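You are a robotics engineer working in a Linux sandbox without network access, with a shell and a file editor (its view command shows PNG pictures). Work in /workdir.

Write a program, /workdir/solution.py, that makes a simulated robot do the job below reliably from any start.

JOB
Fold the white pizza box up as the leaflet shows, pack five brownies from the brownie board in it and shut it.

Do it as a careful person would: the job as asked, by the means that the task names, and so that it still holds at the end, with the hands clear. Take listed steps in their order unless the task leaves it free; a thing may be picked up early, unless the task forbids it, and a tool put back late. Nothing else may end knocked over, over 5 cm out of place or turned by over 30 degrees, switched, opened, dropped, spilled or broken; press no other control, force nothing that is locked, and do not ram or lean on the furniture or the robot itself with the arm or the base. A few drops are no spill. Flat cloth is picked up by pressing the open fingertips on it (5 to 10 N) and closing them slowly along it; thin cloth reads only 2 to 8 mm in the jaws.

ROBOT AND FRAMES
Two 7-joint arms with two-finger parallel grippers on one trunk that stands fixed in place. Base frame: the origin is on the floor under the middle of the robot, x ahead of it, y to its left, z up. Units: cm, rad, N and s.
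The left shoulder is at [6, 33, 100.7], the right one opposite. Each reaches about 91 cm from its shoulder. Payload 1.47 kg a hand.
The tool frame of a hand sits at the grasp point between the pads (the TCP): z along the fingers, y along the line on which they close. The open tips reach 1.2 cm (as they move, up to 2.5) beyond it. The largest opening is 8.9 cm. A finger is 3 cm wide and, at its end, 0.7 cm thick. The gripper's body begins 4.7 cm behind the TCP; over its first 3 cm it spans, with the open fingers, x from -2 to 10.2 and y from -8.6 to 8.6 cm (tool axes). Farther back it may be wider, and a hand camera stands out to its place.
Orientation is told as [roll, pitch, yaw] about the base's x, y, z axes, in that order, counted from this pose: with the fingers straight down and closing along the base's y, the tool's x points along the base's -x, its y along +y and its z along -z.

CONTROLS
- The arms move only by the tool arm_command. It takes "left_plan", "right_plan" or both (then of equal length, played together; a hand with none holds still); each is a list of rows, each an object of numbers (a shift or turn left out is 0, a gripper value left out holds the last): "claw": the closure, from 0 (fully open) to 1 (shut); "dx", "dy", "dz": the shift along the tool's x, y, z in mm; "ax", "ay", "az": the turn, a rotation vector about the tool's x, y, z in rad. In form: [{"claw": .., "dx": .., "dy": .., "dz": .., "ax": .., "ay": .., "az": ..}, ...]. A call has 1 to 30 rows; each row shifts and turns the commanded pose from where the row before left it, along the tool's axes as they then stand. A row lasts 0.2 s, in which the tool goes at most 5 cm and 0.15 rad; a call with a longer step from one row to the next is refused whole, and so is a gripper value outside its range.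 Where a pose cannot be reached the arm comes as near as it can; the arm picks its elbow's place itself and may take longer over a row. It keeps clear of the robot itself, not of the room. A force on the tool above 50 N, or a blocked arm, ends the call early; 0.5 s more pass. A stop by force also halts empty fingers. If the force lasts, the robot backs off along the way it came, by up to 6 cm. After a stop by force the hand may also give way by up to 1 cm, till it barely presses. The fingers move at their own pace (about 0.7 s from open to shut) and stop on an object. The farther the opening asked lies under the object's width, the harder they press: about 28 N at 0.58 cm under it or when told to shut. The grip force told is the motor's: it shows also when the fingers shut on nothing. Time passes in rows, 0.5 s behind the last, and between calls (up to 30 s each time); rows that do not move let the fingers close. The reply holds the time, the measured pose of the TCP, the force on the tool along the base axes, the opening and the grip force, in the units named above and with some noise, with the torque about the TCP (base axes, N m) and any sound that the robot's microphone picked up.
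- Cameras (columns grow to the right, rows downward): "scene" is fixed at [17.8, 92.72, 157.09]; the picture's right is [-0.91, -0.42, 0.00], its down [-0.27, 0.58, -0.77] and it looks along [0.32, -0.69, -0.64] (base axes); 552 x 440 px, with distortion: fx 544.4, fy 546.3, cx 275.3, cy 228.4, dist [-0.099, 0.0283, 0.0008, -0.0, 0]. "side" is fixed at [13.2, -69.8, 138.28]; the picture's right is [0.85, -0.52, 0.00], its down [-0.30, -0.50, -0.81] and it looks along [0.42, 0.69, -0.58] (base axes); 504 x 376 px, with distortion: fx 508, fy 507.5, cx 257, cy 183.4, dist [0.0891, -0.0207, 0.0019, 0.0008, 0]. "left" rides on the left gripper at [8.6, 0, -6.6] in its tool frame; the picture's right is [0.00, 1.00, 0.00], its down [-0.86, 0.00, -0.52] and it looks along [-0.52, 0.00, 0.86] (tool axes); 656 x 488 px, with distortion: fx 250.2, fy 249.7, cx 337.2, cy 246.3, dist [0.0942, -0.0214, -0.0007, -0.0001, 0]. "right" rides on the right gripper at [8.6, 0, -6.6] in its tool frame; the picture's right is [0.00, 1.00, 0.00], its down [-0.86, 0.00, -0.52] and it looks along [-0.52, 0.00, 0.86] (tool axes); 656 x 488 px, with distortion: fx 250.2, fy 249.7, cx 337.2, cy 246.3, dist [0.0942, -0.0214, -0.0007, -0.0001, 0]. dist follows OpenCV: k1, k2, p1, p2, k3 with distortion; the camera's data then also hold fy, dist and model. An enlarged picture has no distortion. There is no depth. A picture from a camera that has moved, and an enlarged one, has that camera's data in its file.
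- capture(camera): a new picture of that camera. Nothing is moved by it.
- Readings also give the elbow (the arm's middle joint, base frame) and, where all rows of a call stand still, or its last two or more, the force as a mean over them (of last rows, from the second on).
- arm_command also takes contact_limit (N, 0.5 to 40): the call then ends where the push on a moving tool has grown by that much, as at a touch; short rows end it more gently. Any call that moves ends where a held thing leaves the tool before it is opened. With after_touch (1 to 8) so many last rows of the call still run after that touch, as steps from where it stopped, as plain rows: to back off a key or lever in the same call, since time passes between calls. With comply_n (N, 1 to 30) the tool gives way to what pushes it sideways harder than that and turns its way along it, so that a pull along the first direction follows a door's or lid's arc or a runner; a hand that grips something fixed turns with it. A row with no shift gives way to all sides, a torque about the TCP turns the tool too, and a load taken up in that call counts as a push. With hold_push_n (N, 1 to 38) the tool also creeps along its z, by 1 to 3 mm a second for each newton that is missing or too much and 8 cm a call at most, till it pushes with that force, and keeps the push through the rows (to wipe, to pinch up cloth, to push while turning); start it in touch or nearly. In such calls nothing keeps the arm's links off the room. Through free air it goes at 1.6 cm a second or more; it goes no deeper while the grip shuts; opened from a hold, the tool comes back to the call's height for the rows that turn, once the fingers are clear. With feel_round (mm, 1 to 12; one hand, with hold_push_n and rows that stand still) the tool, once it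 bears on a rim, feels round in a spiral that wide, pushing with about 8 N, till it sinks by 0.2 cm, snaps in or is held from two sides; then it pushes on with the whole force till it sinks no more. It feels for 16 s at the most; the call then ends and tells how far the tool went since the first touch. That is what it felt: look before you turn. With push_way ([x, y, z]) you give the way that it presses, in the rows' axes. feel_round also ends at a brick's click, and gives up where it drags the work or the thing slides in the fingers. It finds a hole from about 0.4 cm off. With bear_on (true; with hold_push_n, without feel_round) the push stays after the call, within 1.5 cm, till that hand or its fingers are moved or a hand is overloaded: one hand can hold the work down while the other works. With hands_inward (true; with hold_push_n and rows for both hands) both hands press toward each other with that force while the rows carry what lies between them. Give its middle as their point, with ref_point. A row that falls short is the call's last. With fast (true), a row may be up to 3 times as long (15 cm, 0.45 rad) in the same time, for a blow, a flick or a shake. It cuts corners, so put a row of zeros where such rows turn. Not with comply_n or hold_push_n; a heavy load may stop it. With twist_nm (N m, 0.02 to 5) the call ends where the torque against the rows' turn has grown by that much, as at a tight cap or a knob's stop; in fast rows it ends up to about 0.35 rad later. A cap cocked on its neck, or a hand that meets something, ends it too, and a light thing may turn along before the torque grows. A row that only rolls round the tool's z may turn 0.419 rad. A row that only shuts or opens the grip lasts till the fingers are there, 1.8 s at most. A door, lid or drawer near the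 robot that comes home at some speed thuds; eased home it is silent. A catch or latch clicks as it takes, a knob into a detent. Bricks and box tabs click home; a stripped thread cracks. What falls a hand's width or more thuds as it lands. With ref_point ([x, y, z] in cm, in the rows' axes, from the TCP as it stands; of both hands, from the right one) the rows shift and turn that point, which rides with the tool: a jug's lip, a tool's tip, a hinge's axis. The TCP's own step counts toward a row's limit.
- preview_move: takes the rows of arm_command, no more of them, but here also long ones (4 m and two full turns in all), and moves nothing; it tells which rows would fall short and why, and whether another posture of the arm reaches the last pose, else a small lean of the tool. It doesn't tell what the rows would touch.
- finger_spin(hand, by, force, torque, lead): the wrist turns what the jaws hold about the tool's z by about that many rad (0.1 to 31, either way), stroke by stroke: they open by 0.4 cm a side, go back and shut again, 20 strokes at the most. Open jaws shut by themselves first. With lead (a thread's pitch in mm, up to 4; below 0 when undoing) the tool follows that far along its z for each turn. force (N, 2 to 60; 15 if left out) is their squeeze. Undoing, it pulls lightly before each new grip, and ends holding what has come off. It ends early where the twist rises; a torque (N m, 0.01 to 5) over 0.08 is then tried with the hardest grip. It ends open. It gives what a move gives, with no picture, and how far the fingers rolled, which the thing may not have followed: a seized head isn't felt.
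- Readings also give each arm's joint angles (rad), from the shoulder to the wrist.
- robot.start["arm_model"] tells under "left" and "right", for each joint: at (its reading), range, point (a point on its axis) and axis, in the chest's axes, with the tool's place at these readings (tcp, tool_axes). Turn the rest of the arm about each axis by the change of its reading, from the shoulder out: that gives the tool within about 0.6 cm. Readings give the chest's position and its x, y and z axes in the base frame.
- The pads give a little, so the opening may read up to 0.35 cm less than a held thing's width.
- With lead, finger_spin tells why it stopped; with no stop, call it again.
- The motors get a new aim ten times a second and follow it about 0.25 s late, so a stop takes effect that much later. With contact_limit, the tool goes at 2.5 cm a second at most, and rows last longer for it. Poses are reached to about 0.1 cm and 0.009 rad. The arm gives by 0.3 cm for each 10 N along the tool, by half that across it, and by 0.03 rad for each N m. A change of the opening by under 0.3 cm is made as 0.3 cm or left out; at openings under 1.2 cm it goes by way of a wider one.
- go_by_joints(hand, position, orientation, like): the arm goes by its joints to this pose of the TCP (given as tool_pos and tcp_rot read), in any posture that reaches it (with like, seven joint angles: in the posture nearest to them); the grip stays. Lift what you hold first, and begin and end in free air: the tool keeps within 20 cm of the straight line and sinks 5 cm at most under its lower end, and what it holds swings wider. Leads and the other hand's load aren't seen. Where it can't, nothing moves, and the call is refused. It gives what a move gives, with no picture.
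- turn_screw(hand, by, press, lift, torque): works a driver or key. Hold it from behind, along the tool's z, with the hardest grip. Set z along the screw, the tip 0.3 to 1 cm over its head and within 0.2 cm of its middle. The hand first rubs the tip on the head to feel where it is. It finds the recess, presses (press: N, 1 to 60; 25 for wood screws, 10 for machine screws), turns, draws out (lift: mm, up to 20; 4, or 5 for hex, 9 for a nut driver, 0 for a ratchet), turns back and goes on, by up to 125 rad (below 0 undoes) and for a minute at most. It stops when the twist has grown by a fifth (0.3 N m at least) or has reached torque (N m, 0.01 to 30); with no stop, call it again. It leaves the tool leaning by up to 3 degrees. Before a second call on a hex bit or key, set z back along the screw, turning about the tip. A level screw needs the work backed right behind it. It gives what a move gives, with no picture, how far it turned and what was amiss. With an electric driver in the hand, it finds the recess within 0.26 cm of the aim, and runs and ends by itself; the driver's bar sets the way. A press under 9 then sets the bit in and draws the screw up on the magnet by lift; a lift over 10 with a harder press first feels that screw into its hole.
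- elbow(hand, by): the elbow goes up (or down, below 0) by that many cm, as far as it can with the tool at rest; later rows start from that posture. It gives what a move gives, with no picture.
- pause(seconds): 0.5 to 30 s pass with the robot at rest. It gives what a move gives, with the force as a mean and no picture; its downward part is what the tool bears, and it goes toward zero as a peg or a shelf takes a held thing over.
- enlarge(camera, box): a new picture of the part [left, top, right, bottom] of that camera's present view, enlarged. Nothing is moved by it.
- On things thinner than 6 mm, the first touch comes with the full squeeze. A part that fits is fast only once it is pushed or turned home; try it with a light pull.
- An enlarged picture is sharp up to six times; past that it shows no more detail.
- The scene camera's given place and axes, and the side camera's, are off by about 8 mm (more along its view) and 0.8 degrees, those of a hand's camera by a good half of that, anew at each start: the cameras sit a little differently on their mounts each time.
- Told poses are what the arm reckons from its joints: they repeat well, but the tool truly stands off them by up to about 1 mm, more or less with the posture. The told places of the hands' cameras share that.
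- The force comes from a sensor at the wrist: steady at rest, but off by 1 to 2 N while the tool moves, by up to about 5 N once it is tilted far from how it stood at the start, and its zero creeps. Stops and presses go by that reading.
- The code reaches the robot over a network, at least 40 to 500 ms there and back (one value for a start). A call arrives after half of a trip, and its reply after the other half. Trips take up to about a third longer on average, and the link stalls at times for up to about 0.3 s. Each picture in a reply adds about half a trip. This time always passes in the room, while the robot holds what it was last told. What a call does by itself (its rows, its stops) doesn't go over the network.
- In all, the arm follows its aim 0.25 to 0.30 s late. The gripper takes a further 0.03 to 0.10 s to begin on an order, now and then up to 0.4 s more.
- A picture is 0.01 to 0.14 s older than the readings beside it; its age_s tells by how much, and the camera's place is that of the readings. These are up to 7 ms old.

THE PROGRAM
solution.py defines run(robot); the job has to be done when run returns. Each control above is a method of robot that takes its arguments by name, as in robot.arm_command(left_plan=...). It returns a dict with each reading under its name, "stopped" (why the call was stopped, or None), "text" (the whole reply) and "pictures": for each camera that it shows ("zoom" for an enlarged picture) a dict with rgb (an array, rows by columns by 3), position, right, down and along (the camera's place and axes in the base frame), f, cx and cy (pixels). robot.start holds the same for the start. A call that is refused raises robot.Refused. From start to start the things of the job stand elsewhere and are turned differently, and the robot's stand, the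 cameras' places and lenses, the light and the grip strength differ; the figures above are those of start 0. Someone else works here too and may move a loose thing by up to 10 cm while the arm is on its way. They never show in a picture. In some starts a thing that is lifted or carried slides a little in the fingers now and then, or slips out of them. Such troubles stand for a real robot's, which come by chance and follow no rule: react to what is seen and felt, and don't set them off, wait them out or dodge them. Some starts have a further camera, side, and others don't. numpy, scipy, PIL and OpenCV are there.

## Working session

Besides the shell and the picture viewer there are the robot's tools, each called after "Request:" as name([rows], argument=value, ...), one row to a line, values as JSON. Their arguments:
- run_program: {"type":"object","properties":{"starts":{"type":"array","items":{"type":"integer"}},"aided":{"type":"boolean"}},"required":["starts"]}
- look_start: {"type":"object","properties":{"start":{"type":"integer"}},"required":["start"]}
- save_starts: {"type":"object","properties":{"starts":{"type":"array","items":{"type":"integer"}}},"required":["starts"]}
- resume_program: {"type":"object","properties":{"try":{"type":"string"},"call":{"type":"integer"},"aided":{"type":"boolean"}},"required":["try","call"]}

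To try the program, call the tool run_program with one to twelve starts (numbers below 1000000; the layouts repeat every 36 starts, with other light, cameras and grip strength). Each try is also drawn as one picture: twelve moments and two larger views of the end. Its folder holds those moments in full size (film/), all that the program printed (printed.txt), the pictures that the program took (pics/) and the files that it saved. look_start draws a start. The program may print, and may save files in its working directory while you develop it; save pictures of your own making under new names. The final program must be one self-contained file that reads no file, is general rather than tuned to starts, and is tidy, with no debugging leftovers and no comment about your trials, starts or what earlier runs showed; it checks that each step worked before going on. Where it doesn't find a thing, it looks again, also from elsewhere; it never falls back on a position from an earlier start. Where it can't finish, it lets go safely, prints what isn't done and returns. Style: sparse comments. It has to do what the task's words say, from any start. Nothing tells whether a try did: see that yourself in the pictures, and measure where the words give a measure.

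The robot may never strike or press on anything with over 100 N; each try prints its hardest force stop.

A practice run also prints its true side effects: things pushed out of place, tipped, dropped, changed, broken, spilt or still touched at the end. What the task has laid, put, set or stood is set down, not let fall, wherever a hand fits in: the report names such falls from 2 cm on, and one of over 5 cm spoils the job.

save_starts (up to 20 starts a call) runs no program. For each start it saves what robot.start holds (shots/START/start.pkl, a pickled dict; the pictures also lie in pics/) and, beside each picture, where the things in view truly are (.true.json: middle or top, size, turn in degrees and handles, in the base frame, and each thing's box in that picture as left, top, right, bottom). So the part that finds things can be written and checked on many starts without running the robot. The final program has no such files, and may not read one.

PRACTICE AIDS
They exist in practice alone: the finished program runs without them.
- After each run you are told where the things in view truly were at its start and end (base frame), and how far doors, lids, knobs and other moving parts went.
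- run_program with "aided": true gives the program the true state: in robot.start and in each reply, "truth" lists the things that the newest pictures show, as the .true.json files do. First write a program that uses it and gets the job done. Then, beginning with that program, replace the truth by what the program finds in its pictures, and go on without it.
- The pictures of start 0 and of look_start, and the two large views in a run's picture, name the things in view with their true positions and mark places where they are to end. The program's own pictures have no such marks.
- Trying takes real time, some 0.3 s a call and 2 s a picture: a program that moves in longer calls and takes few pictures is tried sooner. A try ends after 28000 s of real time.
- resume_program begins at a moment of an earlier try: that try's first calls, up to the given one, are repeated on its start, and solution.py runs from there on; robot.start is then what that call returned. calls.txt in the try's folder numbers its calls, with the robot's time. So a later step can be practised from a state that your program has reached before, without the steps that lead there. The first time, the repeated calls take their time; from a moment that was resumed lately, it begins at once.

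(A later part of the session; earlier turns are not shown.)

```bash
cd /workdir && cat src/eyes.py src/table.py src/cake.py src/dbg.py; cat M S T show.py
```

```text
def block(xs, ys, zs):
    return np.array([(x, y, z) for x in xs for y in ys for z in zs], float)


def hand_parts(width):
    """Convex pieces of a gripper, in its tool frame."""
    h, tip = width / 2, tip_reach(width)
    parts = [block((-3.9, 3.9), (-5.6, 5.6), (-4.6, -18)), block((-6, 6), (-6, 6), (-8, -32))]
    for s in (-1, 1):
        root = block((-1.9, 1.9), (s * (h - 0.2), s * (h + 2.0)), [tip - 4.3])
        parts.append(np.vstack([root, block((-1.8, 1.8), (s * (h - 0.2), s * (h + 1.0)), [tip + 0.2])]))
        parts.append(np.vstack([root, block((-2.3, 2.3), (s * h * 0.6, s * (h + 5.0)), (tip - 6, -7))]))
    return parts


class View:
    """A picture with its camera; mount is the correction (shift, turn) in the camera's own axes."""

    def __init__(self, picture, name, hands, mount):
        self.name, self.mount = name, mount
        self.told_place = np.array(picture['position'], float)
        self.told_axes = np.column_stack([picture[k] for k in ('right', 'down', 'along')])
        self.focal = vec(picture['f'], picture.get('fy', picture['f']))
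        self.centre = vec(picture['cx'], picture['cy'])
        self.lens = picture.get('dist', np.zeros(5))
        self.rgb = np.asarray(picture['rgb'], np.float32)
        self.balance(np.ones(3))
        self.hidden = self.mask(hands)

    @property
    def place(self):
        return self.told_place + self.told_axes @ self.mount[:3]

    @property
    def axes(self):
        return self.told_axes @ spin(self.mount[3:])

    def balance(self, white):
        self.colour = cv2.GaussianBlur(self.rgb, (0, 0), 0.6) * np.float32(np.mean(white) / white)
        r, g, b = cv2.split(self.colour)
        self.pale = b - 0.55 * np.maximum(r, g)
        self.light = np.percentile(self.colour.max(2)[::4, ::4], 90)
        self.card = (self.pale > 0.17 * r + 4) & (r > 0.3 * self.light)

    def project(self, points):
        local = (points - self.place) @ self.axes
        x, y = np.moveaxis(local[..., :2] / np.maximum(local[..., 2:], 0.2), -1, 0)
        k1, k2, p1, p2, k3 = self.lens
        r2 = np.minimum(x * x + y * y, 3.5)
        gain = 1 + r2 * (k1 + r2 * (k2 + r2 * k3))
        bent = [x * gain + 2 * p1 * x * y + p2 * (r2 + 2 * x * x), y * gain + p1 * (r2 + 2 * y * y) + 2 * p2 * x * y]
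        edge = (np.abs(x) > 2) | (np.abs(y) > 2)
        return self.centre + self.focal * np.where(edge[..., None], np.stack([x, y], -1), np.stack(bent, -1))

    def rays(self, pixels):
        matrix = np.array([[self.focal[0], 0, self.centre[0]], [0, self.focal[1], self.centre[1]], [0, 0, 1]])
        flat = cv2.undistortPoints(np.reshape(pixels, (-1, 1, 2)).astype(float), matrix, np.array(self.lens, float))
        return np.column_stack([flat[:, 0], np.ones(len(flat))]) @ self.axes.T

    def mask(self, hands):
        hidden = np.zeros(self.rgb.shape[:2], np.uint8)
        for name, (place, axes, width) in hands.items():
            parts = hand_parts(width)
            if name == self.name:
                del parts[1]
            else:
                parts.append(block((0, 11.3), (-2.5, 2.5), (-5.5, -13)))
            for part in parts:
                corners = place + part @ axes.T
                t = np.linspace(0, 1, 7)[:, None, None, None]
                points = (corners[:, None] * t + corners[None] * (1 - t)).reshape(-1, 3)
                points = points[(points - self.place) @ self.axes[:, 2] > 1.5]
                if len(points) > 2:
                    cv2.fillConvexPoly(hidden, cv2.convexHull(self.project(points).astype(np.int32)), 1)
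        hidden[[0, -1]] = hidden[:, [0, -1]] = 1
        return ndimage.binary_dilation(hidden, iterations=3)

    def at(self, image, pixels):
        cols, rows = np.moveaxis(np.rint(pixels).astype(int), -1, 0)
        return image[np.clip(rows, 0, image.shape[0] - 1), np.clip(cols, 0, image.shape[1] - 1)]

    def steps(self, pixels, normals, reach):
        """How sharply white card ends along each normal, at half-pixel offsets up to reach."""
        offsets = np.arange(-reach - 1, reach + 1.1, 0.5)
        beside = normals[:, ::-1] * (1, -1)
        spots = (pixels[:, None, None] + offsets[:, None, None] * normals[:, None, None]
                 + vec(-2, -1, 0, 1, 2)[:, None] * beside[:, None, None])
        profile = ndimage.map_coordinates(self.pale, [spots[..., 1], spots[..., 0]], order=1, mode='nearest').mean(2)
        inside = np.maximum(profile[:, :-4], 0.12 * self.light)
        return offsets[2:-2], (profile[:, :-4] - profile[:, 4:]), inside


def first_hit(placed, eye, targets):
    """Index of the white face that each ray meets first; -1 for none and for cut edges."""
    nearest, face = np.full(len(targets), np.inf), np.full(len(targets), -1)
    for index, (name, (axes, shift)) in enumerate(placed.items()):
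        start, ways = (eye - shift) @ axes, (targets - eye) @ axes
        facing = np.sign(start[2] - CARD / 2)
        for depth, label in ((1, index), (0, -1), (-1, -1)):
            t = (CARD / 2 * (1 + depth * facing) - start[2]) / (ways[:, 2] + 1e-12)
            hit = (t > 0) & (t < nearest - 1e-6) & PANELS[name].covers(start + t[:, None] * ways)
            nearest[hit], face[hit] = t[hit], label
    return face


class Outline:
    """The points at which a view should show the box's white faces end."""

    def __init__(self, view, placed):
        eye, parts = view.place, []
        for index, (name, (axes, shift)) in enumerate(placed.items()):
            panel, normal = PANELS[name], axes[:, 2]
            points = panel.rim @ axes.T + shift
            points += normal * CARD / 2 * np.sign((eye - points[0]) @ normal)
            out = panel.rim_out @ axes.T
            across = unit(np.cross(np.cross(out, normal), points - eye))
            across *= np.sign((across * out).sum(1))[:, None]
            parts.append((points, across, np.full(len(points), index)))
        points, across, owner = map(np.concatenate, zip(*parts))
        pixel = across * np.linalg.norm(points - eye, axis=1)[:, None] / view.focal[0]
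        probes = np.concatenate([points + k * pixel for k in (-2.0, 1.2, 3.5)])
        inner, close, beyond = first_hit(placed, eye, probes).reshape(3, -1)
        pixels = view.project(points)
        keep = (inner == owner) & (close < 0) & ~view.at(view.hidden, pixels)
        self.points, self.across, self.owner, self.pixels = points[keep], across[keep], owner[keep], pixels[keep]
        self.free = beyond[keep] < 0
        self.normals = unit(view.project(self.points + 0.05 * self.across) - self.pixels)

    def slope(self, view, motion):
        """Pixels along the normals for each unit of a motion of the points."""
        return ((view.project(self.points + 1e-3 * motion) - self.pixels) * self.normals).sum(1) / 1e-3

    def measure(self, view, reach):
        """Offset to the edge seen near each point, and how clear that edge is (0 to 1)."""
        offsets, steps, inside = view.steps(self.pixels, self.normals, reach)
        clear = np.clip(steps / inside / np.where(self.free, 0.45, 0.22)[:, None], 0, 1)
        best = np.argmax(steps * np.exp(-0.5 * (offsets / (reach + 1.0)) ** 2), 1)
        rows, best = np.arange(len(best)), np.clip(best, 1, len(offsets) - 2)
        a, b, c = (steps[rows, best + k] for k in (-1, 0, 1))
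        fine = np.clip((c - a) / np.maximum(2 * (2 * b - a - c), 1e-6), -1, 1)
        return offsets[best] + 0.5 * fine, clear[rows, best]


class Box:
    """What is known of the box: where its base lies and how far each crease is folded."""

    def __init__(self, frame):
        self.frame, self.angles = frame, dict.fromkeys(CREASES, 0.0)

    def agreement(self, views, angles=None, panel='base'):
        """Numbers of outline points of a panel and what hangs on it that are seen, and looked for."""
        placed = folded(self.frame, angles or self.angles)
        wanted = [k for k, name in enumerate(PANELS) if panel in lineage(name)]
        seen = total = 0
        for view in views:
            outline = Outline(view, placed)
            offset, clear = outline.measure(view, 2)
            mine = np.isin(outline.owner, wanted)
            seen += (clear * np.exp(-0.5 * (offset / 1.6) ** 2))[mine].sum()
            total += mine.sum()
        return seen, total

    def scan(self, views, name, low, high, step=3):
        def score(angle):
            seen, total = self.agreement(views, {**self.angles, name: angle})
            return seen - 0.3 * total

        self.angles[name] = float(max(np.arange(low, high + 1, step), key=score))

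    def search(self, views, span, swing):
        """Coarse search for the place, within span (cm) and swing (degrees) of the present one."""
        shifts = np.arange(-span, span + 0.1, 1.25)
        shifts = block(shifts, shifts, [0])
        placed, probes = folded(self.frame, self.angles), []
        for view in views:
            blind, view.hidden = view.hidden, np.zeros_like(view.hidden)
            outline = Outline(view, placed)
            view.hidden = blind
            points, across = (a[outline.free][::2] for a in (outline.points, outline.across))
            inner = points - 1.2 * across
            outer = points + 1.2 * across
            sign = np.where(view.hidden, 0, np.where(view.card, 1, -1))
            for spots, weight, on_box in ((inner, 1.0, True), (outer, -0.7, False)):
                spots = spots[(first_hit(placed, view.place, spots) >= 0) == on_box]
                probes.append((view, weight * sign, self.frame.local(spots)))
        best = -np.inf
        origin, yaw = self.frame.origin, self.frame.yaw
        for angle in np.arange(-swing, swing + 0.1, 4):
            frame = Frame(origin, yaw + angle)
            score = sum(view.at(sign, view.project(frame.world(spots) + shifts[:, None])).sum(1)
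                        for view, sign, spots in probes)
            if score.max() > best:
                best, self.frame = score.max(), Frame(origin + shifts[score.argmax()], frame.yaw)

    def fit(self, views, reaches=(10, 7, 5, 3, 2, 2), height=False, mounts=()):
        """Fit place, yaw and creases to the edges seen; if asked, the table's height and camera mounts too."""
        first = 4 + len(CREASES)
        spread = np.r_[3, 3, 3 if height else 1e-4, 0.2, [0.08 if self.angles[n] else 1e-4 for n in CREASES],
                       np.tile([0.4] * 3 + [0.008] * 3, len(mounts))]
        moved = np.r_[np.zeros(first), np.ravel(mounts)]
        for reach in reaches:
            placed = folded(self.frame, self.angles)
            normal, target = np.diag(spread ** -2.0), -moved / spread ** 2
            for view in views:
                outline = Outline(view, placed)
                points = outline.points
                slopes = np.zeros((len(points), len(spread)))
                for k, motion in enumerate((EX, EY, UP, np.cross(UP, points - self.frame.origin))):
                    slopes[:, k] = outline.slope(view, motion)
                for k, name in enumerate(CREASES, 4):
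                    (axes, shift), panel = placed[name], PANELS[name]
                    hung = np.array([name in lineage(other) for other in PANELS])[outline.owner]
                    motion = np.cross(axes @ np.cross(panel.out, UP), points - shift - axes @ panel.crease)
                    slopes[:, k] = outline.slope(view, motion) * hung
                for m, mount in enumerate(mounts):
                    if mount is view.mount:
                        for k, axis in enumerate(view.axes.T, first + 6 * m):
                            slopes[:, k] = outline.slope(view, -axis)
                            slopes[:, k + 3] = outline.slope(view, -np.cross(axis, points - view.place))
                offset, clear = outline.measure(view, reach)
                weight = clear ** 2 * np.where(outline.free, 1, 0.4) / (1 + (offset / (0.5 * reach)) ** 2) ** 2
                normal += (slopes.T * weight) @ slopes
                target += slopes.T @ (weight * offset)
            step = np.linalg.solve(normal, target)
            moved += step
            self.frame = Frame(self.frame.origin + step[:3], self.frame.yaw + np.degrees(step[3]))
            for k, name in enumerate(CREASES, 4):
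                if self.angles[name]:
                    self.angles[name] += np.degrees(step[k])
            for m, mount in enumerate(mounts):
                mount += step[first + 6 * m:][:6]

    def follow(self, views, creases=()):
        """Update from new views; False if they don't show the box. creases: (name, lowest, highest) to be sought."""
        start = self.frame, dict(self.angles)
        for span in (0, 12):
            if span:
                self.search(views, span, 32)
            self.fit(views)
            for name, low, high in creases:
                self.scan(views, name, low, high)
            self.fit(views, (4, 3, 2, 2))
            seen, total = self.agreement(views)
            if seen > 0.5 * total > 20:
                return True
            self.frame, self.angles = start[0], dict(start[1])
        return False

    def white(self, view):
        """The card's colour in a view, or None if too little of it shows."""
        outline = Outline(view, folded(self.frame, self.angles))
        pixels = view.project(outline.points - 0.7 * outline.across)
        colours = view.at(view.rgb, pixels)[view.at(view.card, pixels)]
        return np.median(colours, 0) if len(colours) > 30 else None


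class TableTop:
    """The table's near edge, and the room between the things on it, on a 0.5 cm grid."""
    X, Y = np.arange(15, 110, 0.5), np.arange(-65, 75, 0.5)

    def __init__(self, views, box):
        self.cells = block(self.X, self.Y, [box.frame.origin[2]]).reshape(len(self.X), len(self.Y), 3)
        local = box.frame.local(self.cells)
        blank = ndimage.binary_dilation(np.any([panel.covers(local) for panel in PANELS.values()], 0), iterations=3)
        warmth, seen, wood = np.zeros(blank.shape), np.zeros(blank.shape), np.zeros(blank.shape, bool)
        for view in views:
            pixels = view.project(self.cells)
            shown = ~view.at(view.hidden, pixels) & ~blank
            r, g, b = np.moveaxis(view.at(cv2.GaussianBlur(view.colour, (0, 0), 1.0), pixels), -1, 0)
            brown = shown & (r > 0.33 * view.light) & (r - b > 0.3 * r) & (g > 0.62 * r) & (g < 0.92 * r)
            warmth += brown * np.minimum((r - b) / view.light, 0.4)
            seen += shown
            wood |= brown
        self.point, self.yaw = self.near_edge(warmth, seen)
        taken = (seen > 0) & ~ndimage.binary_closing(wood) & (self.inset(self.cells) > 1.5)
        taken = ndimage.binary_closing(ndimage.binary_opening(taken, iterations=2), iterations=6)
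        self.room_grid = ndimage.distance_transform_edt(~taken) / 2

    def near_edge(self, warmth, seen):
        """The line across which the most wood begins."""
        best, depth, along = -np.inf, 8, np.arange(-50, 60, 1.0)
        for angle in np.arange(-12, 12.1, 1):
            axes = turn(UP, angle)
            points = block(self.X[:100], along, [0]).reshape(100, len(along), 3) @ axes.T
            sums, counts = (ndimage.uniform_filter1d(self.read(grid, points), depth, 0) for grid in (warmth, seen))
            known = (counts[depth:] > 0.4) & (counts[:-depth] > 0.4)
            means = sums / np.maximum(counts, 0.4)
            score = ((means[depth:] - means[:-depth]) * known).sum(1)
            if score.max() > best:
                best, edge = score.max(), (axes @ (self.X[score.argmax() + depth // 2] - 0.25, 0, 0), angle)
        if best < 3:
            raise GiveUp('the edge of the table was not found')
        return edge

    def read(self, grid, points):
        where = [(points[..., 0] - self.X[0]) * 2, (points[..., 1] - self.Y[0]) * 2]
        return ndimage.map_coordinates(grid, where, order=1, mode='nearest')

    def inset(self, points):
        return (points - self.point) @ vec(cos(self.yaw), sin(self.yaw), 0)

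    def room(self, points):
        return self.read(self.room_grid, points)


def find_brownies(views, middle, span, levels):
    """Frames at the foot of the brownies seen within span of a place; levels are the heights they may lie at."""
    pitch = 0.15
    xs, ys = (np.arange(c - s, c + s, pitch) for c, s in zip(middle, span))
    cells = block(xs, ys, [0]).reshape(len(xs), len(ys), 3)
    masks = []
    for view in views:
        r, g, b = cv2.split(view.colour)
        dark = ndimage.binary_closing((r < 0.42 * view.light) & (r > 1.15 * b) & (r > 1.2 * g), iterations=2)
        masks.append(np.where(view.hidden, 0, np.where(ndimage.binary_fill_holes(dark), 1, -1)))
    found = []
    for level in levels:
        votes = np.array([view.at(mask, view.project(cells + (level + z) * UP))
                          for view, mask in zip(views, masks) for z in (0.1, BROWNIE[2] - 0.1)])
        feet = ndimage.binary_opening((votes.min(0) >= 0) & (votes.sum(0) >= 2), iterations=6)
        labels, count = ndimage.label(feet)
        for label in range(1, count + 1):
            spots = cells[labels == label][:, :2].astype(np.float32)
            centre, size, angle = cv2.minAreaRect(spots)
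            area = len(spots) * pitch ** 2
            if 3.0 < min(size) and max(size) < 4.9 and area > 0.7 * np.prod(size):
                found.append((area, Frame((*centre, level), angle)))
    kept = []
    for _, frame in sorted(found, key=lambda item: -item[0]):
        if all(np.linalg.norm(frame.origin - other.origin) > 3 for other in kept):
            kept.append(frame)
    return kept


# ---------------------------------------------------------------- development wrapper
import pickle, zlib, base64, sys, traceback, time as _time
np.set_printoptions(suppress=True, linewidth=200)
class D: n = 0; job = None; truth = {}; t0 = _time.time(); views = 0; step = ''; quiet = False
def log(*a):
    with open('log.txt', 'a') as f: _print(*a, file=f)
_print = print
def print(*a):
    log('PRINT', *a); _print(*a)
def short(name): return ''.join(w[0] for w in name.split()) if ' ' in name else name
def ours(name): return name.replace('white pizza box ', '').replace('left ', 'near ').replace('right ', 'far ').replace('lid wing', 'wing').replace('lid flap', 'flap')
def true_angles(T): return {ours(t['name']): t['now'] for t in T or [] if 'now' in t}
def abbr(n): return {'far wing': 'fW', 'near wing': 'nW', 'front wall': 'fw'}.get(n, short(n))
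def fmt(A): return ' '.join(f'{abbr(k)}={v:.0f}' for k, v in sorted(A.items()) if abs(v) > .5)
class Counted:
    def __init__(s, robot): s.r = robot; s.start = robot.start; s.Refused = robot.Refused
    def __getattr__(s, k):
        f = getattr(s.r, k)
        def g(**kw):
            out = f(**kw); D.n += 1; D.last = out
            for t in out.get('truth') or []:
                if t['name'] == 'white pizza box':
                    o = D.truth.get('box'); D.truth['box'] = t
                    if o and np.linalg.norm(np.subtract(o['centre'], t['centre'])) > 1.5: log('   BOX MOVED', o['centre'], o['yaw'], '->', t['centre'], t['yaw'])
            return out
        return g
_play = Arms.play
def play(s, legs, *a):
    why, done = _play(s, legs, *a); r = s.reading
    F = D.job.box.frame if D.job.box else Frame((0, 0, 74)); A = true_angles(r.get('truth'))
    ch = {k: v for k, v in A.items() if abs(v - D.truth.get(k, 0)) >= 2}; D.truth.update(ch)
    f = lambda h: ' '.join(f'{v:.0f}' for v in F.axes.T @ s.force(h) + 0)
    log(f"[{D.n}] {r['time']:.0f}", *[f"{h[0]}({' '.join(f'{v:.2f}' for v in F.local(s.where(h)))}) F({f(h)}) w{s.width(h):.2f}" + (f" g{r[h+'_grip_force']:.1f}" if s.width(h) > .1 and r[h+'_grip_force'] > .4 else '') for h in HANDS if h in legs[0]],
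        *[f"|{h[0]} F({f(h)})" for h in HANDS if h not in legs[0] and np.linalg.norm(s.force(h)) > 4], ' '.join(f'{abbr(k)}={v:.0f}' for k, v in sorted(ch.items())), (r['stopped'] or '')[:90],
        *[l[:200] for l in r['text'].split('\n') if not (l.startswith(('time:', 'chest ', 'left_', 'right_', 'stopped in', 'stops so far')) or 'joints allow' in l)])
    return why, done
Arms.play = play
_init = View.__init__
def vinit(s, picture, name, hands, mount):
    _init(s, picture, name, hands, mount); D.views += 1; s.id = f'{D.n:03d}{name[0]}'
    p = {k: v for k, v in picture.items() if k != 'rgb'}
    cv2.imwrite(f'snap_{s.id}.png', np.ascontiguousarray(np.asarray(picture['rgb'])[:, :, ::-1]))
    s.truth = getattr(D, 'last', D.job.robot.start).get('truth')
    with open('views.pkl', 'ab') as f: pickle.dump(('view', s.id, p, name, hands, mount.copy(), D.job.whites[name], s.truth, D.step), f)
View.__init__ = vinit
_follow = Box.follow
def follow(s, views, creases=()):
    before = (s.frame.origin, s.frame.yaw, dict(s.angles)); t0 = _time.process_time()
    ok = _follow(s, views, creases); seen, total = s.agreement(views)
    T = [t for v in views for t in v.truth or []]; A = true_angles(T); b = [t for t in T if t['name'] == 'white pizza box']
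    with open('views.pkl', 'ab') as f: pickle.dump(('follow', [v.id for v in views], before, creases, D.step), f)
    log(f'  LOOK {ok} {seen:.0f}/{total} {_time.process_time()-t0:.1f}s at', s.frame.origin.round(2), round(s.frame.yaw, 1), 'true', b and (b[0]['centre'], b[0]['yaw']),
        ' '.join(f'{abbr(k)}={v:.0f}' + (f'!{A[k]:.0f}' if k in A and abs(A[k] - v) > 3 else '') for k, v in sorted(s.angles.items()) if abs(v) > .5 or abs(A.get(k, 0)) > 3))
    if CHEAT and b:
        bad = np.linalg.norm(s.frame.origin[:2] - b[0]['centre'][:2]) > .3 or abs(s.frame.yaw - b[0]['yaw']) > 1.5
        if bad: s.frame = Frame((*b[0]['centre'][:2], s.frame.origin[2]), b[0]['yaw']); log('  CHEAT frame')
        for k, v in A.items():
            if abs(v - s.angles[k]) > 4: s.angles[k] = v
        return True
    return ok
Box.follow = follow
_find = find_brownies
def find_brownies(views, middle, span, levels):
    t0 = _time.process_time(); out = _find(views, middle, span, levels)
    T = {tuple(t['centre']): t for v in views for t in v.truth or [] if t['name'] == 'brownie'}
    with open('views.pkl', 'ab') as f: pickle.dump(('brownies', [v.id for v in views], middle, span, levels), f)
    def err(b):
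        if not T: return (*b.origin.round(1), round(b.yaw))
        c = min(T, key=lambda c: np.linalg.norm(b.origin - c)); return tuple(float(x) for x in (*(b.origin + (0, 0, .9) - c).round(1), round((b.yaw - T[c]['yaw'] + 45) % 90 - 45)))
    log(f'  BROWNIES {len(out)} of {len(T)} {_time.process_time()-t0:.1f}s', [err(b) for b in out])
    if CHEAT > 1: return [Frame(np.subtract(c, (0, 0, .9)), t['yaw']) for c, t in T.items() if (np.abs(np.subtract(c[:2], middle[:2])) < span).all()]
    return out
def save_state(job, index):
    a = job.arms
    st = dict(n=D.n, index=index, mounts=job.mounts, whites=job.whites, arms={k: v for k, v in a.__dict__.items() if k not in ('robot', 'reading')},
              box=job.box and (job.box.frame.origin, job.box.frame.yaw, job.box.angles), table=job.table and (job.table.point, job.table.yaw, job.table.room_grid.astype(np.float16)),
              rest={k: v for k, v in job.__dict__.items() if k not in ('robot', 'arms', 'mounts', 'whites', 'box', 'table')})
    with open('state.pkl', 'ab') as f: pickle.dump(st, f)
def load_state(job, st):
    D.n = st['n']; job.mounts, job.whites = st['mounts'], st['whites']; job.arms.__dict__.update(st['arms']); job.__dict__.update(st['rest'])
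    job.box = Box(Frame(*st['box'][:2])); job.box.angles = st['box'][2]
    job.table = TableTop.__new__(TableTop); job.table.point, job.table.yaw, g = st['table']; job.table.room_grid = g.astype(float)
_jinit, _steps = Job.__init__, Job.steps
ST = RESUME and pickle.loads(zlib.decompress(base64.b64decode(RESUME)))
def jinit(s, robot):
    D.job = s
    if ST:
        robot.start.setdefault('arm_model', ST['arms']['model']); robot.start.setdefault('chest position', [0, 0, 100.7])
    _jinit(s, Counted(robot))
    if ST: load_state(s, ST)
def steps(s):
    def wrap(i, name, step):
        def go():
            if i > LAST: raise SystemExit
            D.step = name; save_state(s, i); log(f'== {i} {name} call {D.n} robot {s.arms.reading["time"]:.0f}s real {_time.time()-D.t0:.0f}s'); step()
        return go
    return [(n, wrap(i, n, f)) for i, (n, f) in enumerate(_steps(s)) if i >= (ST['index'] if ST else 0)]
Job.__init__, Job.steps = jinit, steps
_run = run
def run(robot):
    try: _run(robot)
    except SystemExit: pass
    except Exception: log('PRINT CRASH', traceback.format_exc())
    log(f'== end call {D.n} robot {D.job.arms.reading["time"]:.0f}s real {_time.time()-D.t0:.0f}s')
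#!/usr/bin/env python3
# ./M [final] [cheat=0/1/2] [last=N] [from=RUN:STEP]   builds solution.py
import sys,pickle,glob,os,time,zlib,base64
os.chdir('/workdir'); o=dict(a.split('=') for a in sys.argv[1:] if '=' in a)
src=''.join(open(f'src/{x}.py').read() for x in ('geo','eyes','table','cake','arms','job'))
if 'final' not in sys.argv:
    res=None
    if 'from' in o:
        r,i=o['from'].split(':'); d=glob.glob(f'runs/{r}*')[0]; f=open(d+'/state.pkl','rb')
        while True:
            st=pickle.load(f)
            if st['index']==int(i): break
        res=base64.b64encode(zlib.compress(pickle.dumps(st))); print('resume',os.path.basename(d),'call',st['n'])
    src+=f"\nRESUME={res!r}\nCHEAT={o.get('cheat',0)}\nLAST={o.get('last',99)}\n"+open('src/dbg.py').read()
    if os.path.exists('src/patch.py'): src+=open('src/patch.py').read()
compile(src,'s','exec'); open('solution.py','w').write(src); print(time.ctime())
#!/bin/bash
# ./S [run] [pattern]: summary of a run's logs
cd /workdir; r=${1:-$(ls runs | tail -1 | cut -c1-3)}
for d in runs/$r*; do echo "#### $d"; grep -E "${2:-^== end|LOOK|PRINT|MOVED|CHEAT|Error|BROWN}" $d/log.txt | cut -c1-${3:-210}; done
#!/bin/bash
# ./T run start step: the log of one step
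awk -v s="$3" '/^== /{p=($2==s)} p' /workdir/runs/$1_start$2/log.txt | cut -c1-${4:-190}
import sys,glob,cv2,numpy as np,os
d=sorted(glob.glob('runs/*'),key=os.path.getmtime)[-1] if len(sys.argv)<2 or sys.argv[1]=='-' else glob.glob('runs/'+sys.argv[1]+'*')[0]
fs=sorted(glob.glob(d+'/**/snap_*.png',recursive=True))
if len(sys.argv)>2: fs=[fs[int(i)] for i in sys.argv[2].split(',')] if ':' not in sys.argv[2] else eval('fs['+sys.argv[2]+']')
W=int(sys.argv[3]) if len(sys.argv)>3 else 400; H=int(W*.78); nc=min(len(fs),1600//W)
ims=[]
for f in fs:
    im=cv2.resize(cv2.imread(f),(W,H),interpolation=cv2.INTER_AREA); cv2.putText(im,os.path.basename(f)[5:-4],(3,14),0,0.5,(0,0,255),1); ims.append(im)
while len(ims)%nc: ims.append(ims[0]*0)
cv2.imwrite('v/a.png',np.vstack([np.hstack(ims[i:i+nc]) for i in range(0,len(ims),nc)]))
print(d,len(fs))
```

```bash
cd /workdir && ./T 058 13 6; ./T 058 13 7
```

```text
== 6 edge of the front up call 74 robot 141s real 191s
[75] 145 l(-0.08 -5.94 12.05) F(0 0 -1) w0.00 r(-0.02 -22.91 12.01) F(0 -0 -0) w0.00  
[76] 147 l(-0.02 -12.57 1.40) F(-0 -0 -0) w0.00  
[77] 149 l(0.05 -12.46 0.21) F(-0 -1 26) w0.00  
[78] 150 l(0.05 -12.46 0.22) F(-0 -1 26) w0.00 r(-0.08 -22.65 0.68) F(0 0 0) w0.00  
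[79] 152 l(0.02 -12.43 0.24) F(9 -8 3) w0.00 r(0.06 -22.77 -0.04) F(0 0 -0) w0.00  
[80] 153 l(-0.03 -12.27 0.22) F(7 3 5) w0.00 r(-0.05 -21.67 0.04) F(-1 -16 0) w0.00  
[81] 155 l(-0.04 -12.23 0.22) F(7 4 5) w0.00 r(-0.06 -20.84 2.79) F(-2 -17 6) w0.00 iw=17 wt=15 
[82] 156 l(-0.05 -12.22 0.23) F(6 -3 6) w0.00 r(0.06 -22.69 0.18) F(0 -0 -0) w0.00 iw=2 wt=0 
[83] 157 l(-0.06 -12.20 0.22) F(6 -0 7) w0.00 r(-0.01 -19.78 2.65) F(-0 -0 -0) w0.00 iw=4 
[85] 161 l(-0.06 -12.19 0.23) F(5 -3 6) w0.00 r(0.11 -22.50 9.97) F(0 0 -0) w0.00  
[86] 162 l(-0.68 -11.62 9.37) F(0 1 -26) w0.00  
[87] 165 l(-3.37 16.57 16.19) F(1 0 -26) w0.00 r(0.15 -18.04 16.94) F(-0 -0 -0) w0.00  
  LOOK True 180/187 0.5s at [56.42  7.79 74.04] 0.4 true ([56.4, 7.7, 74.2], 0.0) ffe=85 fs=79 iw=6 nfe=86 ns=81 wt=-2
[90] 169 l(-0.69 -5.38 11.38) F(1 1 -27) w0.00 r(0.11 -23.00 11.96) F(0 -0 -0) w0.00  
[91] 170 l(-0.49 -12.04 0.75) F(0 0 -26) w0.00  
[92] 172 l(-0.06 -12.48 0.24) F(1 0 25) w0.00  
[93] 174 l(-0.06 -12.48 0.23) F(1 -0 25) w0.00 r(0.08 -22.72 0.72) F(0 0 -0) w0.00  
[94] 176 l(-0.06 -12.48 0.24) F(6 -8 5) w0.00 r(0.08 -22.78 -0.04) F(0 -0 0) w0.00  
[95] 177 l(-0.08 -12.31 0.19) F(5 4 6) w0.00 r(-0.08 -21.75 -0.04) F(-2 -17 1) w0.00  
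[96] 179 l(-0.08 -12.30 0.19) F(4 4 7) w0.00 r(-0.08 -20.67 2.86) F(-1 -13 6) w0.00 iw=25 wt=15 
[97] 180 l(-0.08 -12.30 0.19) F(3 -3 7) w0.00 r(0.05 -22.75 0.21) F(0 0 0) w0.00 iw=7 wt=1 
[98] 181 l(-0.11 -12.24 0.23) F(4 -0 6) w0.00 r(-0.07 -20.80 2.71) F(-4 -13 5) w0.00 iw=23 wt=13 
[100] 184 l(-0.12 -12.24 0.23) F(4 -3 7) w0.00 r(-0.03 -22.61 9.94) F(0 0 -0) w0.00 iw=8 wt=0 
[101] 186 l(-0.80 -11.68 9.32) F(-1 1 -26) w0.00  
[102] 188 l(-3.48 16.54 16.11) F(-0 -0 -26) w0.00 r(0.01 -18.01 17.01) F(-0 -0 0) w0.00  
  LOOK True 180/188 0.5s at [55.9   8.43 74.04] 0.4 true ([55.9, 8.4, 74.2], 0.0) ffe=85 fs=79 iw=8 nfe=86 ns=81 wt=-1
[105] 192 l(-0.69 -5.47 11.29) F(-1 0 -26) w0.00 r(-0.01 -23.01 11.94) F(-0 -0 0) w0.00  
[106] 193 l(-0.60 -12.06 0.75) F(-0 0 -26) w0.00  
[107] 195 l(-0.07 -12.59 0.22) F(-1 -1 27) w0.00  
[108] 198 l(-0.07 -12.59 0.22) F(-1 -1 27) w0.00 r(0.01 -22.74 0.66) F(-0 0 0) w0.00  
[109] 199 l(-0.09 -12.53 0.24) F(9 -9 3) w0.00 r(0.03 -22.80 -0.04) F(0 0 0) w0.00  
[110] 200 l(-0.12 -12.38 0.25) F(6 3 5) w0.00 r(-0.05 -21.62 0.08) F(-1 -16 2) w0.00  
[111] 202 l(-0.13 -12.36 0.24) F(5 3 5) w0.00 r(-0.14 -20.12 2.90) F(1 -9 4) w0.00 iw=33 wt=15 
[112] 203 l(-0.13 -12.36 0.25) F(6 -6 5) w0.00 r(0.01 -22.61 0.17) F(0 0 0) w0.00 iw=12 wt=2 
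[113] 204 l(-0.15 -12.34 0.22) F(6 -3 6) w0.00 r(-0.05 -20.27 2.68) F(-2 -8 3) w0.00 iw=32 wt=13 
[115] 207 l(-0.15 -12.33 0.22) F(5 -4 6) w0.00 r(-0.04 -22.45 10.01) F(0 -0 -0) w0.00 iw=13 wt=2 
[116] 209 l(-0.71 -11.77 9.33) F(1 1 -27) w0.00  
[117] 212 l(-3.28 16.54 16.20) F(1 1 -27) w0.00 r(0.01 -18.10 17.04) F(0 -0 -0) w0.00  
  LOOK True 179/187 0.6s at [55.46  9.21 74.04] 0.3 true ([55.5, 9.2, 74.2], 0.0) ffe=85 fs=79 iw=11 nfe=85 ns=81 wt=2
== 7 front wall up and locked call 119 robot 212s real 274s
[120] 217 l(9.24 6.05 2.22) F(1 1 -27) w4.00  
[121] 219 l(9.61 5.53 2.95) F(0 -0 0) w0.28 g25.0  
[122] 222 r(-6.87 -22.78 -0.92) F(0 0 -0) w8.88  
[123] 225 r(-7.95 -9.50 4.90) F(0 -2 2) w8.88 fw=77 iw=26 wt=11 
[124] 226 l(9.38 5.62 2.99) F(2 2 0) w0.28 g24.5 r(-6.03 -9.41 4.85) F(-3 -2 1) w8.88 g0.7 ffe=89 fs=89 fw=83 iw=23 nfe=89 ns=85 
[125] 228 r(-5.95 -8.01 4.78) F(-2 -3 1) w8.92 fw=90 ns=88 
[126] 229 r(-5.32 -6.74 4.43) F(-2 -3 2) w8.88 g0.8 iw=36 wt=24 
[127] 230 r(-4.86 -5.66 3.74) F(-3 -3 2) w8.88 wt=44 
[128] 231 r(-4.65 -5.03 3.40) F(-3 -2 3) w8.92 g1.2 wt=54 
[129] 232 r(-4.82 -3.97 2.35) F(-2 -1 3) w8.97 g1.6 ns=90 wt=81 
[130] 235 r(-3.48 -10.03 1.83) F(-1 1 2) w8.88 fw=87 iw=32 wt=90 
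   BOX MOVED [55.6, 8.9, 74.2] 1.0 -> [56.0, 11.2, 74.3] -2.0
[131] 237 r(-2.98 -4.24 1.52) F(-7 -19 4) w6.88 g10.5 |l F(7 17 -0) ffe=111 fw=91 iw=16 nfe=103 ns=85 wt=49 
[132] 239 r(-2.07 -5.40 1.35) F(-11 -17 12) w5.45 g21.2 |l F(8 17 0) ffe=108 iw=19 nfe=97 wt=46 
[133] 240 r(-1.59 -5.77 1.37) F(-16 -12 18) w5.45 g19.3 |l F(11 15 -0)  
[134] 242 r(-0.92 -4.53 1.07) F(-16 -28 20) w5.52 g25.5 |l F(16 25 -1) ffe=117 fs=92 nfe=101 
[135] 244 r(-0.92 -4.58 1.07) F(-16 -25 20) w5.57 g24.5 |l F(16 25 -1) bw=-2 
[136] 245 r(-0.89 -4.64 1.02) F(-18 -24 21) w5.57 g24.8 |l F(16 25 -1) wt=48 
[137] 247 r(-0.86 -4.71 1.03) F(-17 -20 20) w5.59 g22.7 |l F(16 24 -0)  
[138] 249 r(-0.85 -4.73 1.03) F(-17 -20 21) w5.59 g23.1 |l F(16 24 -0) ns=83 
[139] 251 r(-0.83 -4.83 0.96) F(-17 -17 21) w5.59 g22.5 |l F(16 23 0) iw=22 
[140] 253 r(-0.83 -4.83 0.94) F(-18 -19 22) w5.59 g22.4 |l F(16 23 -0)  
PRINT lock the front wall: the inner wall does not come up to the front wall
[141] 255 l(9.36 5.41 3.11) F(0 -0 0) w1.89 g0.5 r(-0.49 -4.20 0.11) F(0 -0 2) w7.13 g0.8 bw=0 ffe=89 fs=88 fw=80 nfe=88 wt=60 
   BOX MOVED [56.3, 12.1, 74.1] 1.0 -> [54.8, 14.3, 74.2] 0.0
[142] 257 l(8.22 3.07 13.95) F(-0 -0 0) w1.89 r(-0.19 -3.87 13.08) F(0 0 0) w7.08 ffe=86 fs=80 fw=53 iw=18 wt=49 
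[143] 260 l(2.22 14.79 16.86) F(0 -1 0) w0.00 r(3.38 -14.87 15.79) F(0 0 -0) w0.00  
  LOOK True 178/246 2.0s at [54.61 14.33 74.04] -0.2 true ([54.8, 14.3, 74.2], 0.0) ffe=84 fs=79 fw=0!53 iw=10!18 nfe=83!86 ns=81 wt=1!49
PRINT Stopped: could not lock the front wall. Not done: front wall up and locked, make room for the lid, back ears in, flap up, near wing up, far wing up, back wall up, pack five brownies, s
[146] 264 l(3.10 9.54 17.00) F(-0 -1 0) w0.00 r(4.52 -20.05 15.56) F(0 0 0) w0.00  
[147] 265 l(3.26 9.44 17.66) F(-0 -1 0) w0.00 r(4.72 -20.15 15.85) F(-0 0 0) w0.00  
```

```bash
cd /workdir && ./T 058 31 1; ./T 058 25 0; ./T 058 13 1;  ./T 058 13 2; ./T 058 13 4
```

```text
== 1 lay it out call 14 robot 21s real 26s
[15] 25 l(1.89 17.98 1.03) F(-0 0 0) w0.00 r(-0.02 -4.03 1.12) F(-0 -0 0) w0.00  
   BOX MOVED [46.2, 9.4, 74.2] -25.0 -> [48.5, 10.2, 74.1] -14.0
[16] 27 l(-2.85 19.16 0.15) F(3 -0 8) w0.00 r(4.06 -1.75 0.21) F(-5 -3 11) w0.00  
[17] 29 l(2.12 17.87 10.08) F(-0 0 -0) w0.00 r(-0.30 -3.90 10.04) F(-0 0 0) w0.00  
[18] 30 l(3.06 16.98 17.08) F(0 -0 0) w0.00 r(3.07 -14.95 17.01) F(0 0 0) w0.00  
  LOOK True 243/255 0.7s at [48.51 10.19 74.07] -13.7 true ([48.5, 10.2, 74.2], -14.0) 
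[21] 34 l(1.97 17.96 1.11) F(-0 -0 0) w0.00 r(-0.00 -3.92 1.05) F(0 -0 0) w0.00  
[22] 35 l(-1.15 18.05 0.17) F(4 0 7) w0.00 r(1.56 -3.96 0.24) F(-5 -2 12) w0.00  
[23] 37 l(2.12 17.98 10.03) F(-0 -0 0) w0.00 r(-0.36 -4.04 10.08) F(-0 0 -0) w0.00  
[24] 38 l(3.02 17.04 17.02) F(-0 0 0) w0.00 r(2.95 -14.93 17.01) F(-0 -0 -0) w0.00  
  LOOK True 245/258 0.7s at [49.18 10.23 74.07] -10.8 true ([49.1, 10.3, 74.2], -11.0) 
[27] 41 l(1.99 18.02 1.03) F(-0 0 0) w0.00 r(0.05 -4.07 1.10) F(0 -0 -0) w0.00  
[28] 43 l(-1.02 17.81 0.16) F(3 1 6) w0.00 r(0.69 -4.04 0.24) F(-5 -1 11) w0.00  
[29] 44 l(1.92 17.88 10.02) F(-0 -0 -0) w0.00 r(-0.40 -3.90 10.01) F(-0 0 0) w0.00  
[30] 46 l(3.09 16.93 17.07) F(-0 -0 -0) w0.00 r(3.02 -14.95 17.07) F(-0 0 0) w0.00  
  LOOK True 243/255 0.7s at [49.34 10.28 74.07] -9.5 true ([49.3, 10.3, 74.2], -10.0) 
[33] 49 l(1.90 17.94 1.07) F(0 0 -0) w0.00 r(-0.09 -3.94 1.06) F(-0 0 0) w0.00  
[34] 51 l(-0.75 17.88 0.16) F(4 1 7) w0.00 r(0.60 -4.20 0.23) F(-6 -2 12) w0.00  
[35] 52 l(2.14 18.16 10.03) F(-0 0 0) w0.00 r(-0.20 -3.97 10.04) F(0 0 -0) w0.00  
[36] 54 l(3.15 17.06 17.04) F(0 -1 0) w0.00 r(3.06 -15.07 17.08) F(0 0 0) w0.00  
  LOOK True 244/255 0.7s at [49.51 10.27 74.07] -8.6 true ([49.5, 10.3, 74.1], -9.0) 
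PRINT Stopped: could not move the box to a free place. Not done: lay it out, near side up, far side up, near front ear in, far front ear in, edge of the front up, front wall up and locked, m
[39] 56 l(0.75 17.12 17.24) F(-0 -0 0) w0.00 r(5.44 -14.71 17.05) F(-0 -0 -0) w0.00  
[40] 57 l(0.97 17.26 17.90) F(0 0 0) w0.00 r(5.55 -14.77 17.57) F(-0 0 -0) w0.00  
== 0 find the flat box call 0 robot 0s real 0s
[2] 10 l(45.56 15.94 26.29) F(0 0 0) w8.89 r(37.71 -25.97 30.07) F(0 -1 0) w8.89  
[3] 14 l(47.96 23.99 23.00) F(-0 0 0) w0.00 r(47.93 -8.01 22.98) F(-0 -0 -0) w0.00  
[6] 19 l(47.98 24.03 19.01) F(-0 0 0) w0.00 r(47.92 -7.95 19.09) F(-0 -0 0) w0.00  
[9] 27 r(-0.07 -3.83 2.00) F(0 -0 -0) w0.00  
[10] 29 r(0.03 -3.94 0.53) F(0 -0 1) w0.00  stopped in row 8 (right hand): the force on the tool changed by as much as was asked; the 
[11] 31 r(0.03 -3.94 0.51) F(-3 1 9) w0.00  
[12] 32 r(0.00 -3.95 9.95) F(-0 0 -0) w0.00  
[13] 35 l(2.96 17.03 16.98) F(-0 0 -0) w0.00 r(2.94 -14.42 16.63) F(-0 -0 0) w0.00   right hand out of reach, approached as far as the arm can: row 5 (row 5: the arm is stretched; short by 0
[14] 36 l(2.97 17.05 16.99) F(-0 0 -0) w0.00 r(2.85 -14.61 16.74) F(0 0 0) w0.00   right hand out of reach, approached as far as the arm can: row 1 (row 1: the arm is stretched; short by 0.7
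[15] 37 l(2.97 17.05 16.99) F(-0 0 -0) w0.00 r(2.82 -14.69 16.68) F(-0 -0 0) w0.00   right hand out of reach, approached as far as the arm can: row 1 (row 1: the arm is stretched; short by 0
PRINT Stopped: a place could not be reached. Not done: find the flat box, lay it out, near side up, far side up, near front ear in, far front ear in, edge of the front up, front wall up and 
[16] 39 l(2.97 17.05 16.99) F(-0 0 -0) w0.00 r(2.75 -14.91 16.68) F(-0 -0 0) w0.00  
[17] 40 l(2.94 17.06 17.53) F(-0 0 -0) w0.00 r(2.59 -15.01 17.11) F(-0 0 0) w0.00  
== 1 lay it out call 14 robot 21s real 26s
[15] 26 l(1.98 17.95 1.16) F(0 0 -0) w0.00 r(0.09 -4.00 1.15) F(0 -0 -0) w0.00  
   BOX MOVED [64.8, -1.0, 74.2] -3.0 -> [58.2, 8.0, 74.1] 0.0
[16] 28 l(-8.00 28.50 0.16) F(3 -3 11) w0.00 r(-8.81 6.30 0.27) F(3 -5 14) w0.00  
[17] 30 l(2.03 17.81 9.96) F(-0 0 0) w0.00 r(0.22 -4.47 9.90) F(-0 -0 0) w0.00  
[18] 32 l(2.96 17.04 16.83) F(-0 -0 0) w0.00 r(2.87 -14.92 16.95) F(-0 -0 0) w0.00  
  LOOK True 187/231 0.3s at [57.99  8.19 74.04] 0.4 true ([58.0, 8.1, 74.2], 0.0) 
== 2 near side up call 20 robot 32s real 42s
[21] 39 l(-16.04 8.17 14.04) F(-0 -0 -0) w0.00 r(4.90 -6.97 10.93) F(-1 0 -2) w0.00  
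[22] 40 r(4.93 -1.02 1.37) F(-1 0 -1) w0.00  
[23] 42 r(5.03 -0.98 0.36) F(-1 -0 28) w0.00  
[24] 44 l(-16.81 0.09 0.80) F(-0 -0 0) w0.00 r(5.03 -0.98 0.36) F(-1 -0 28) w0.00  
[25] 46 l(-16.48 -0.06 -0.27) F(-0 -0 -0) w0.00 r(4.83 -1.21 0.34) F(8 7 1) w0.00  
[26] 47 l(-15.90 -0.04 -0.42) F(-20 1 0) w0.00 r(4.74 -1.24 0.37) F(15 7 -1) w0.00 ns=-2 
[27] 49 l(-15.13 -0.01 2.54) F(-20 0 6) w0.00 r(4.74 -1.25 0.37) F(15 7 -1) w0.00 ns=32 
[28] 50 l(-16.80 -0.04 0.24) F(0 -0 -0) w0.00 r(4.73 -1.26 0.36) F(5 6 2) w0.00 ns=11 
[29] 53 l(-7.60 -0.12 2.84) F(-7 0 8) w0.00 r(4.74 -1.29 0.36) F(9 6 1) w0.00 nbe=-9 nfe=-9 ns=140 
[31] 60 l(-16.62 0.01 10.02) F(-0 0 -0) w0.00 r(4.73 -1.30 0.36) F(7 5 2) w0.00 nbe=-1 ns=81 
[32] 61 r(4.10 -1.81 9.64) F(1 0 -28) w0.00 nfe=-1 
[33] 63 l(-2.63 15.98 16.98) F(-0 -0 -0) w0.00 r(2.42 -15.54 16.59) F(1 0 -27) w0.00  
  LOOK True 205/226 0.8s at [57.37  7.51 74.04] -0.4 true ([57.4, 7.5, 74.2], 0.0) ns=81
== 4 near front ear in call 52 robot 94s real 126s
[53] 98 l(-9.67 5.71 2.50) F(1 0 0) w4.00 |r F(2 -1 -25)  
[54] 100 l(-9.37 5.43 3.16) F(-0 -0 -0) w0.28 g24.7 |r F(2 -1 -25) ns=84 
[55] 104 r(-12.21 -13.41 2.54) F(2 -1 -25) w0.00  
[56] 106 r(-6.10 -6.94 3.13) F(1 -0 -0) w0.00 nfe=150 
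[58] 112 r(-6.11 -11.72 10.06) F(0 1 -0) w0.00 nfe=86 
[59] 114 l(-9.26 5.38 3.21) F(-0 -0 -0) w3.47 ns=81 
[60] 115 l(-9.30 5.33 10.17) F(-0 -1 0) w3.47  
[61] 119 l(-2.94 15.92 17.17) F(-0 -1 -0) w0.00 r(0.10 -18.03 17.10) F(0 0 -0) w0.00  
  LOOK True 175/181 1.0s at [56.89  6.92 74.04] 0.7 true ([56.9, 6.9, 74.2], 1.0) fs=79 nfe=86 ns=81
```

```bash
cd /workdir && ls runs/058_start31 runs/058_start31/film; python3 show.py 058_start31 -6: 520
```

```text
runs/058_start31:
calls.txt
film
film.png
log.txt
pics
printed.txt
snap_000l.png
snap_000r.png
snap_003l.png
snap_004r.png
snap_006l.png
snap_007r.png
snap_013l.png
snap_014r.png
snap_019l.png
snap_020r.png
snap_025l.png
snap_026r.png
snap_031l.png
snap_032r.png
snap_037l.png
snap_038r.png
solution.py
state.pkl
views.pkl

runs/058_start31/film:
00_0s.png
01_8s.png
02_14s.png
03_14s.png
04_21s.png
05_27s.png
06_34s.png
07_41s.png
08_46s.png
09_46s.png
10_52s.png
11_57s.png
runs/058_start31 6
```

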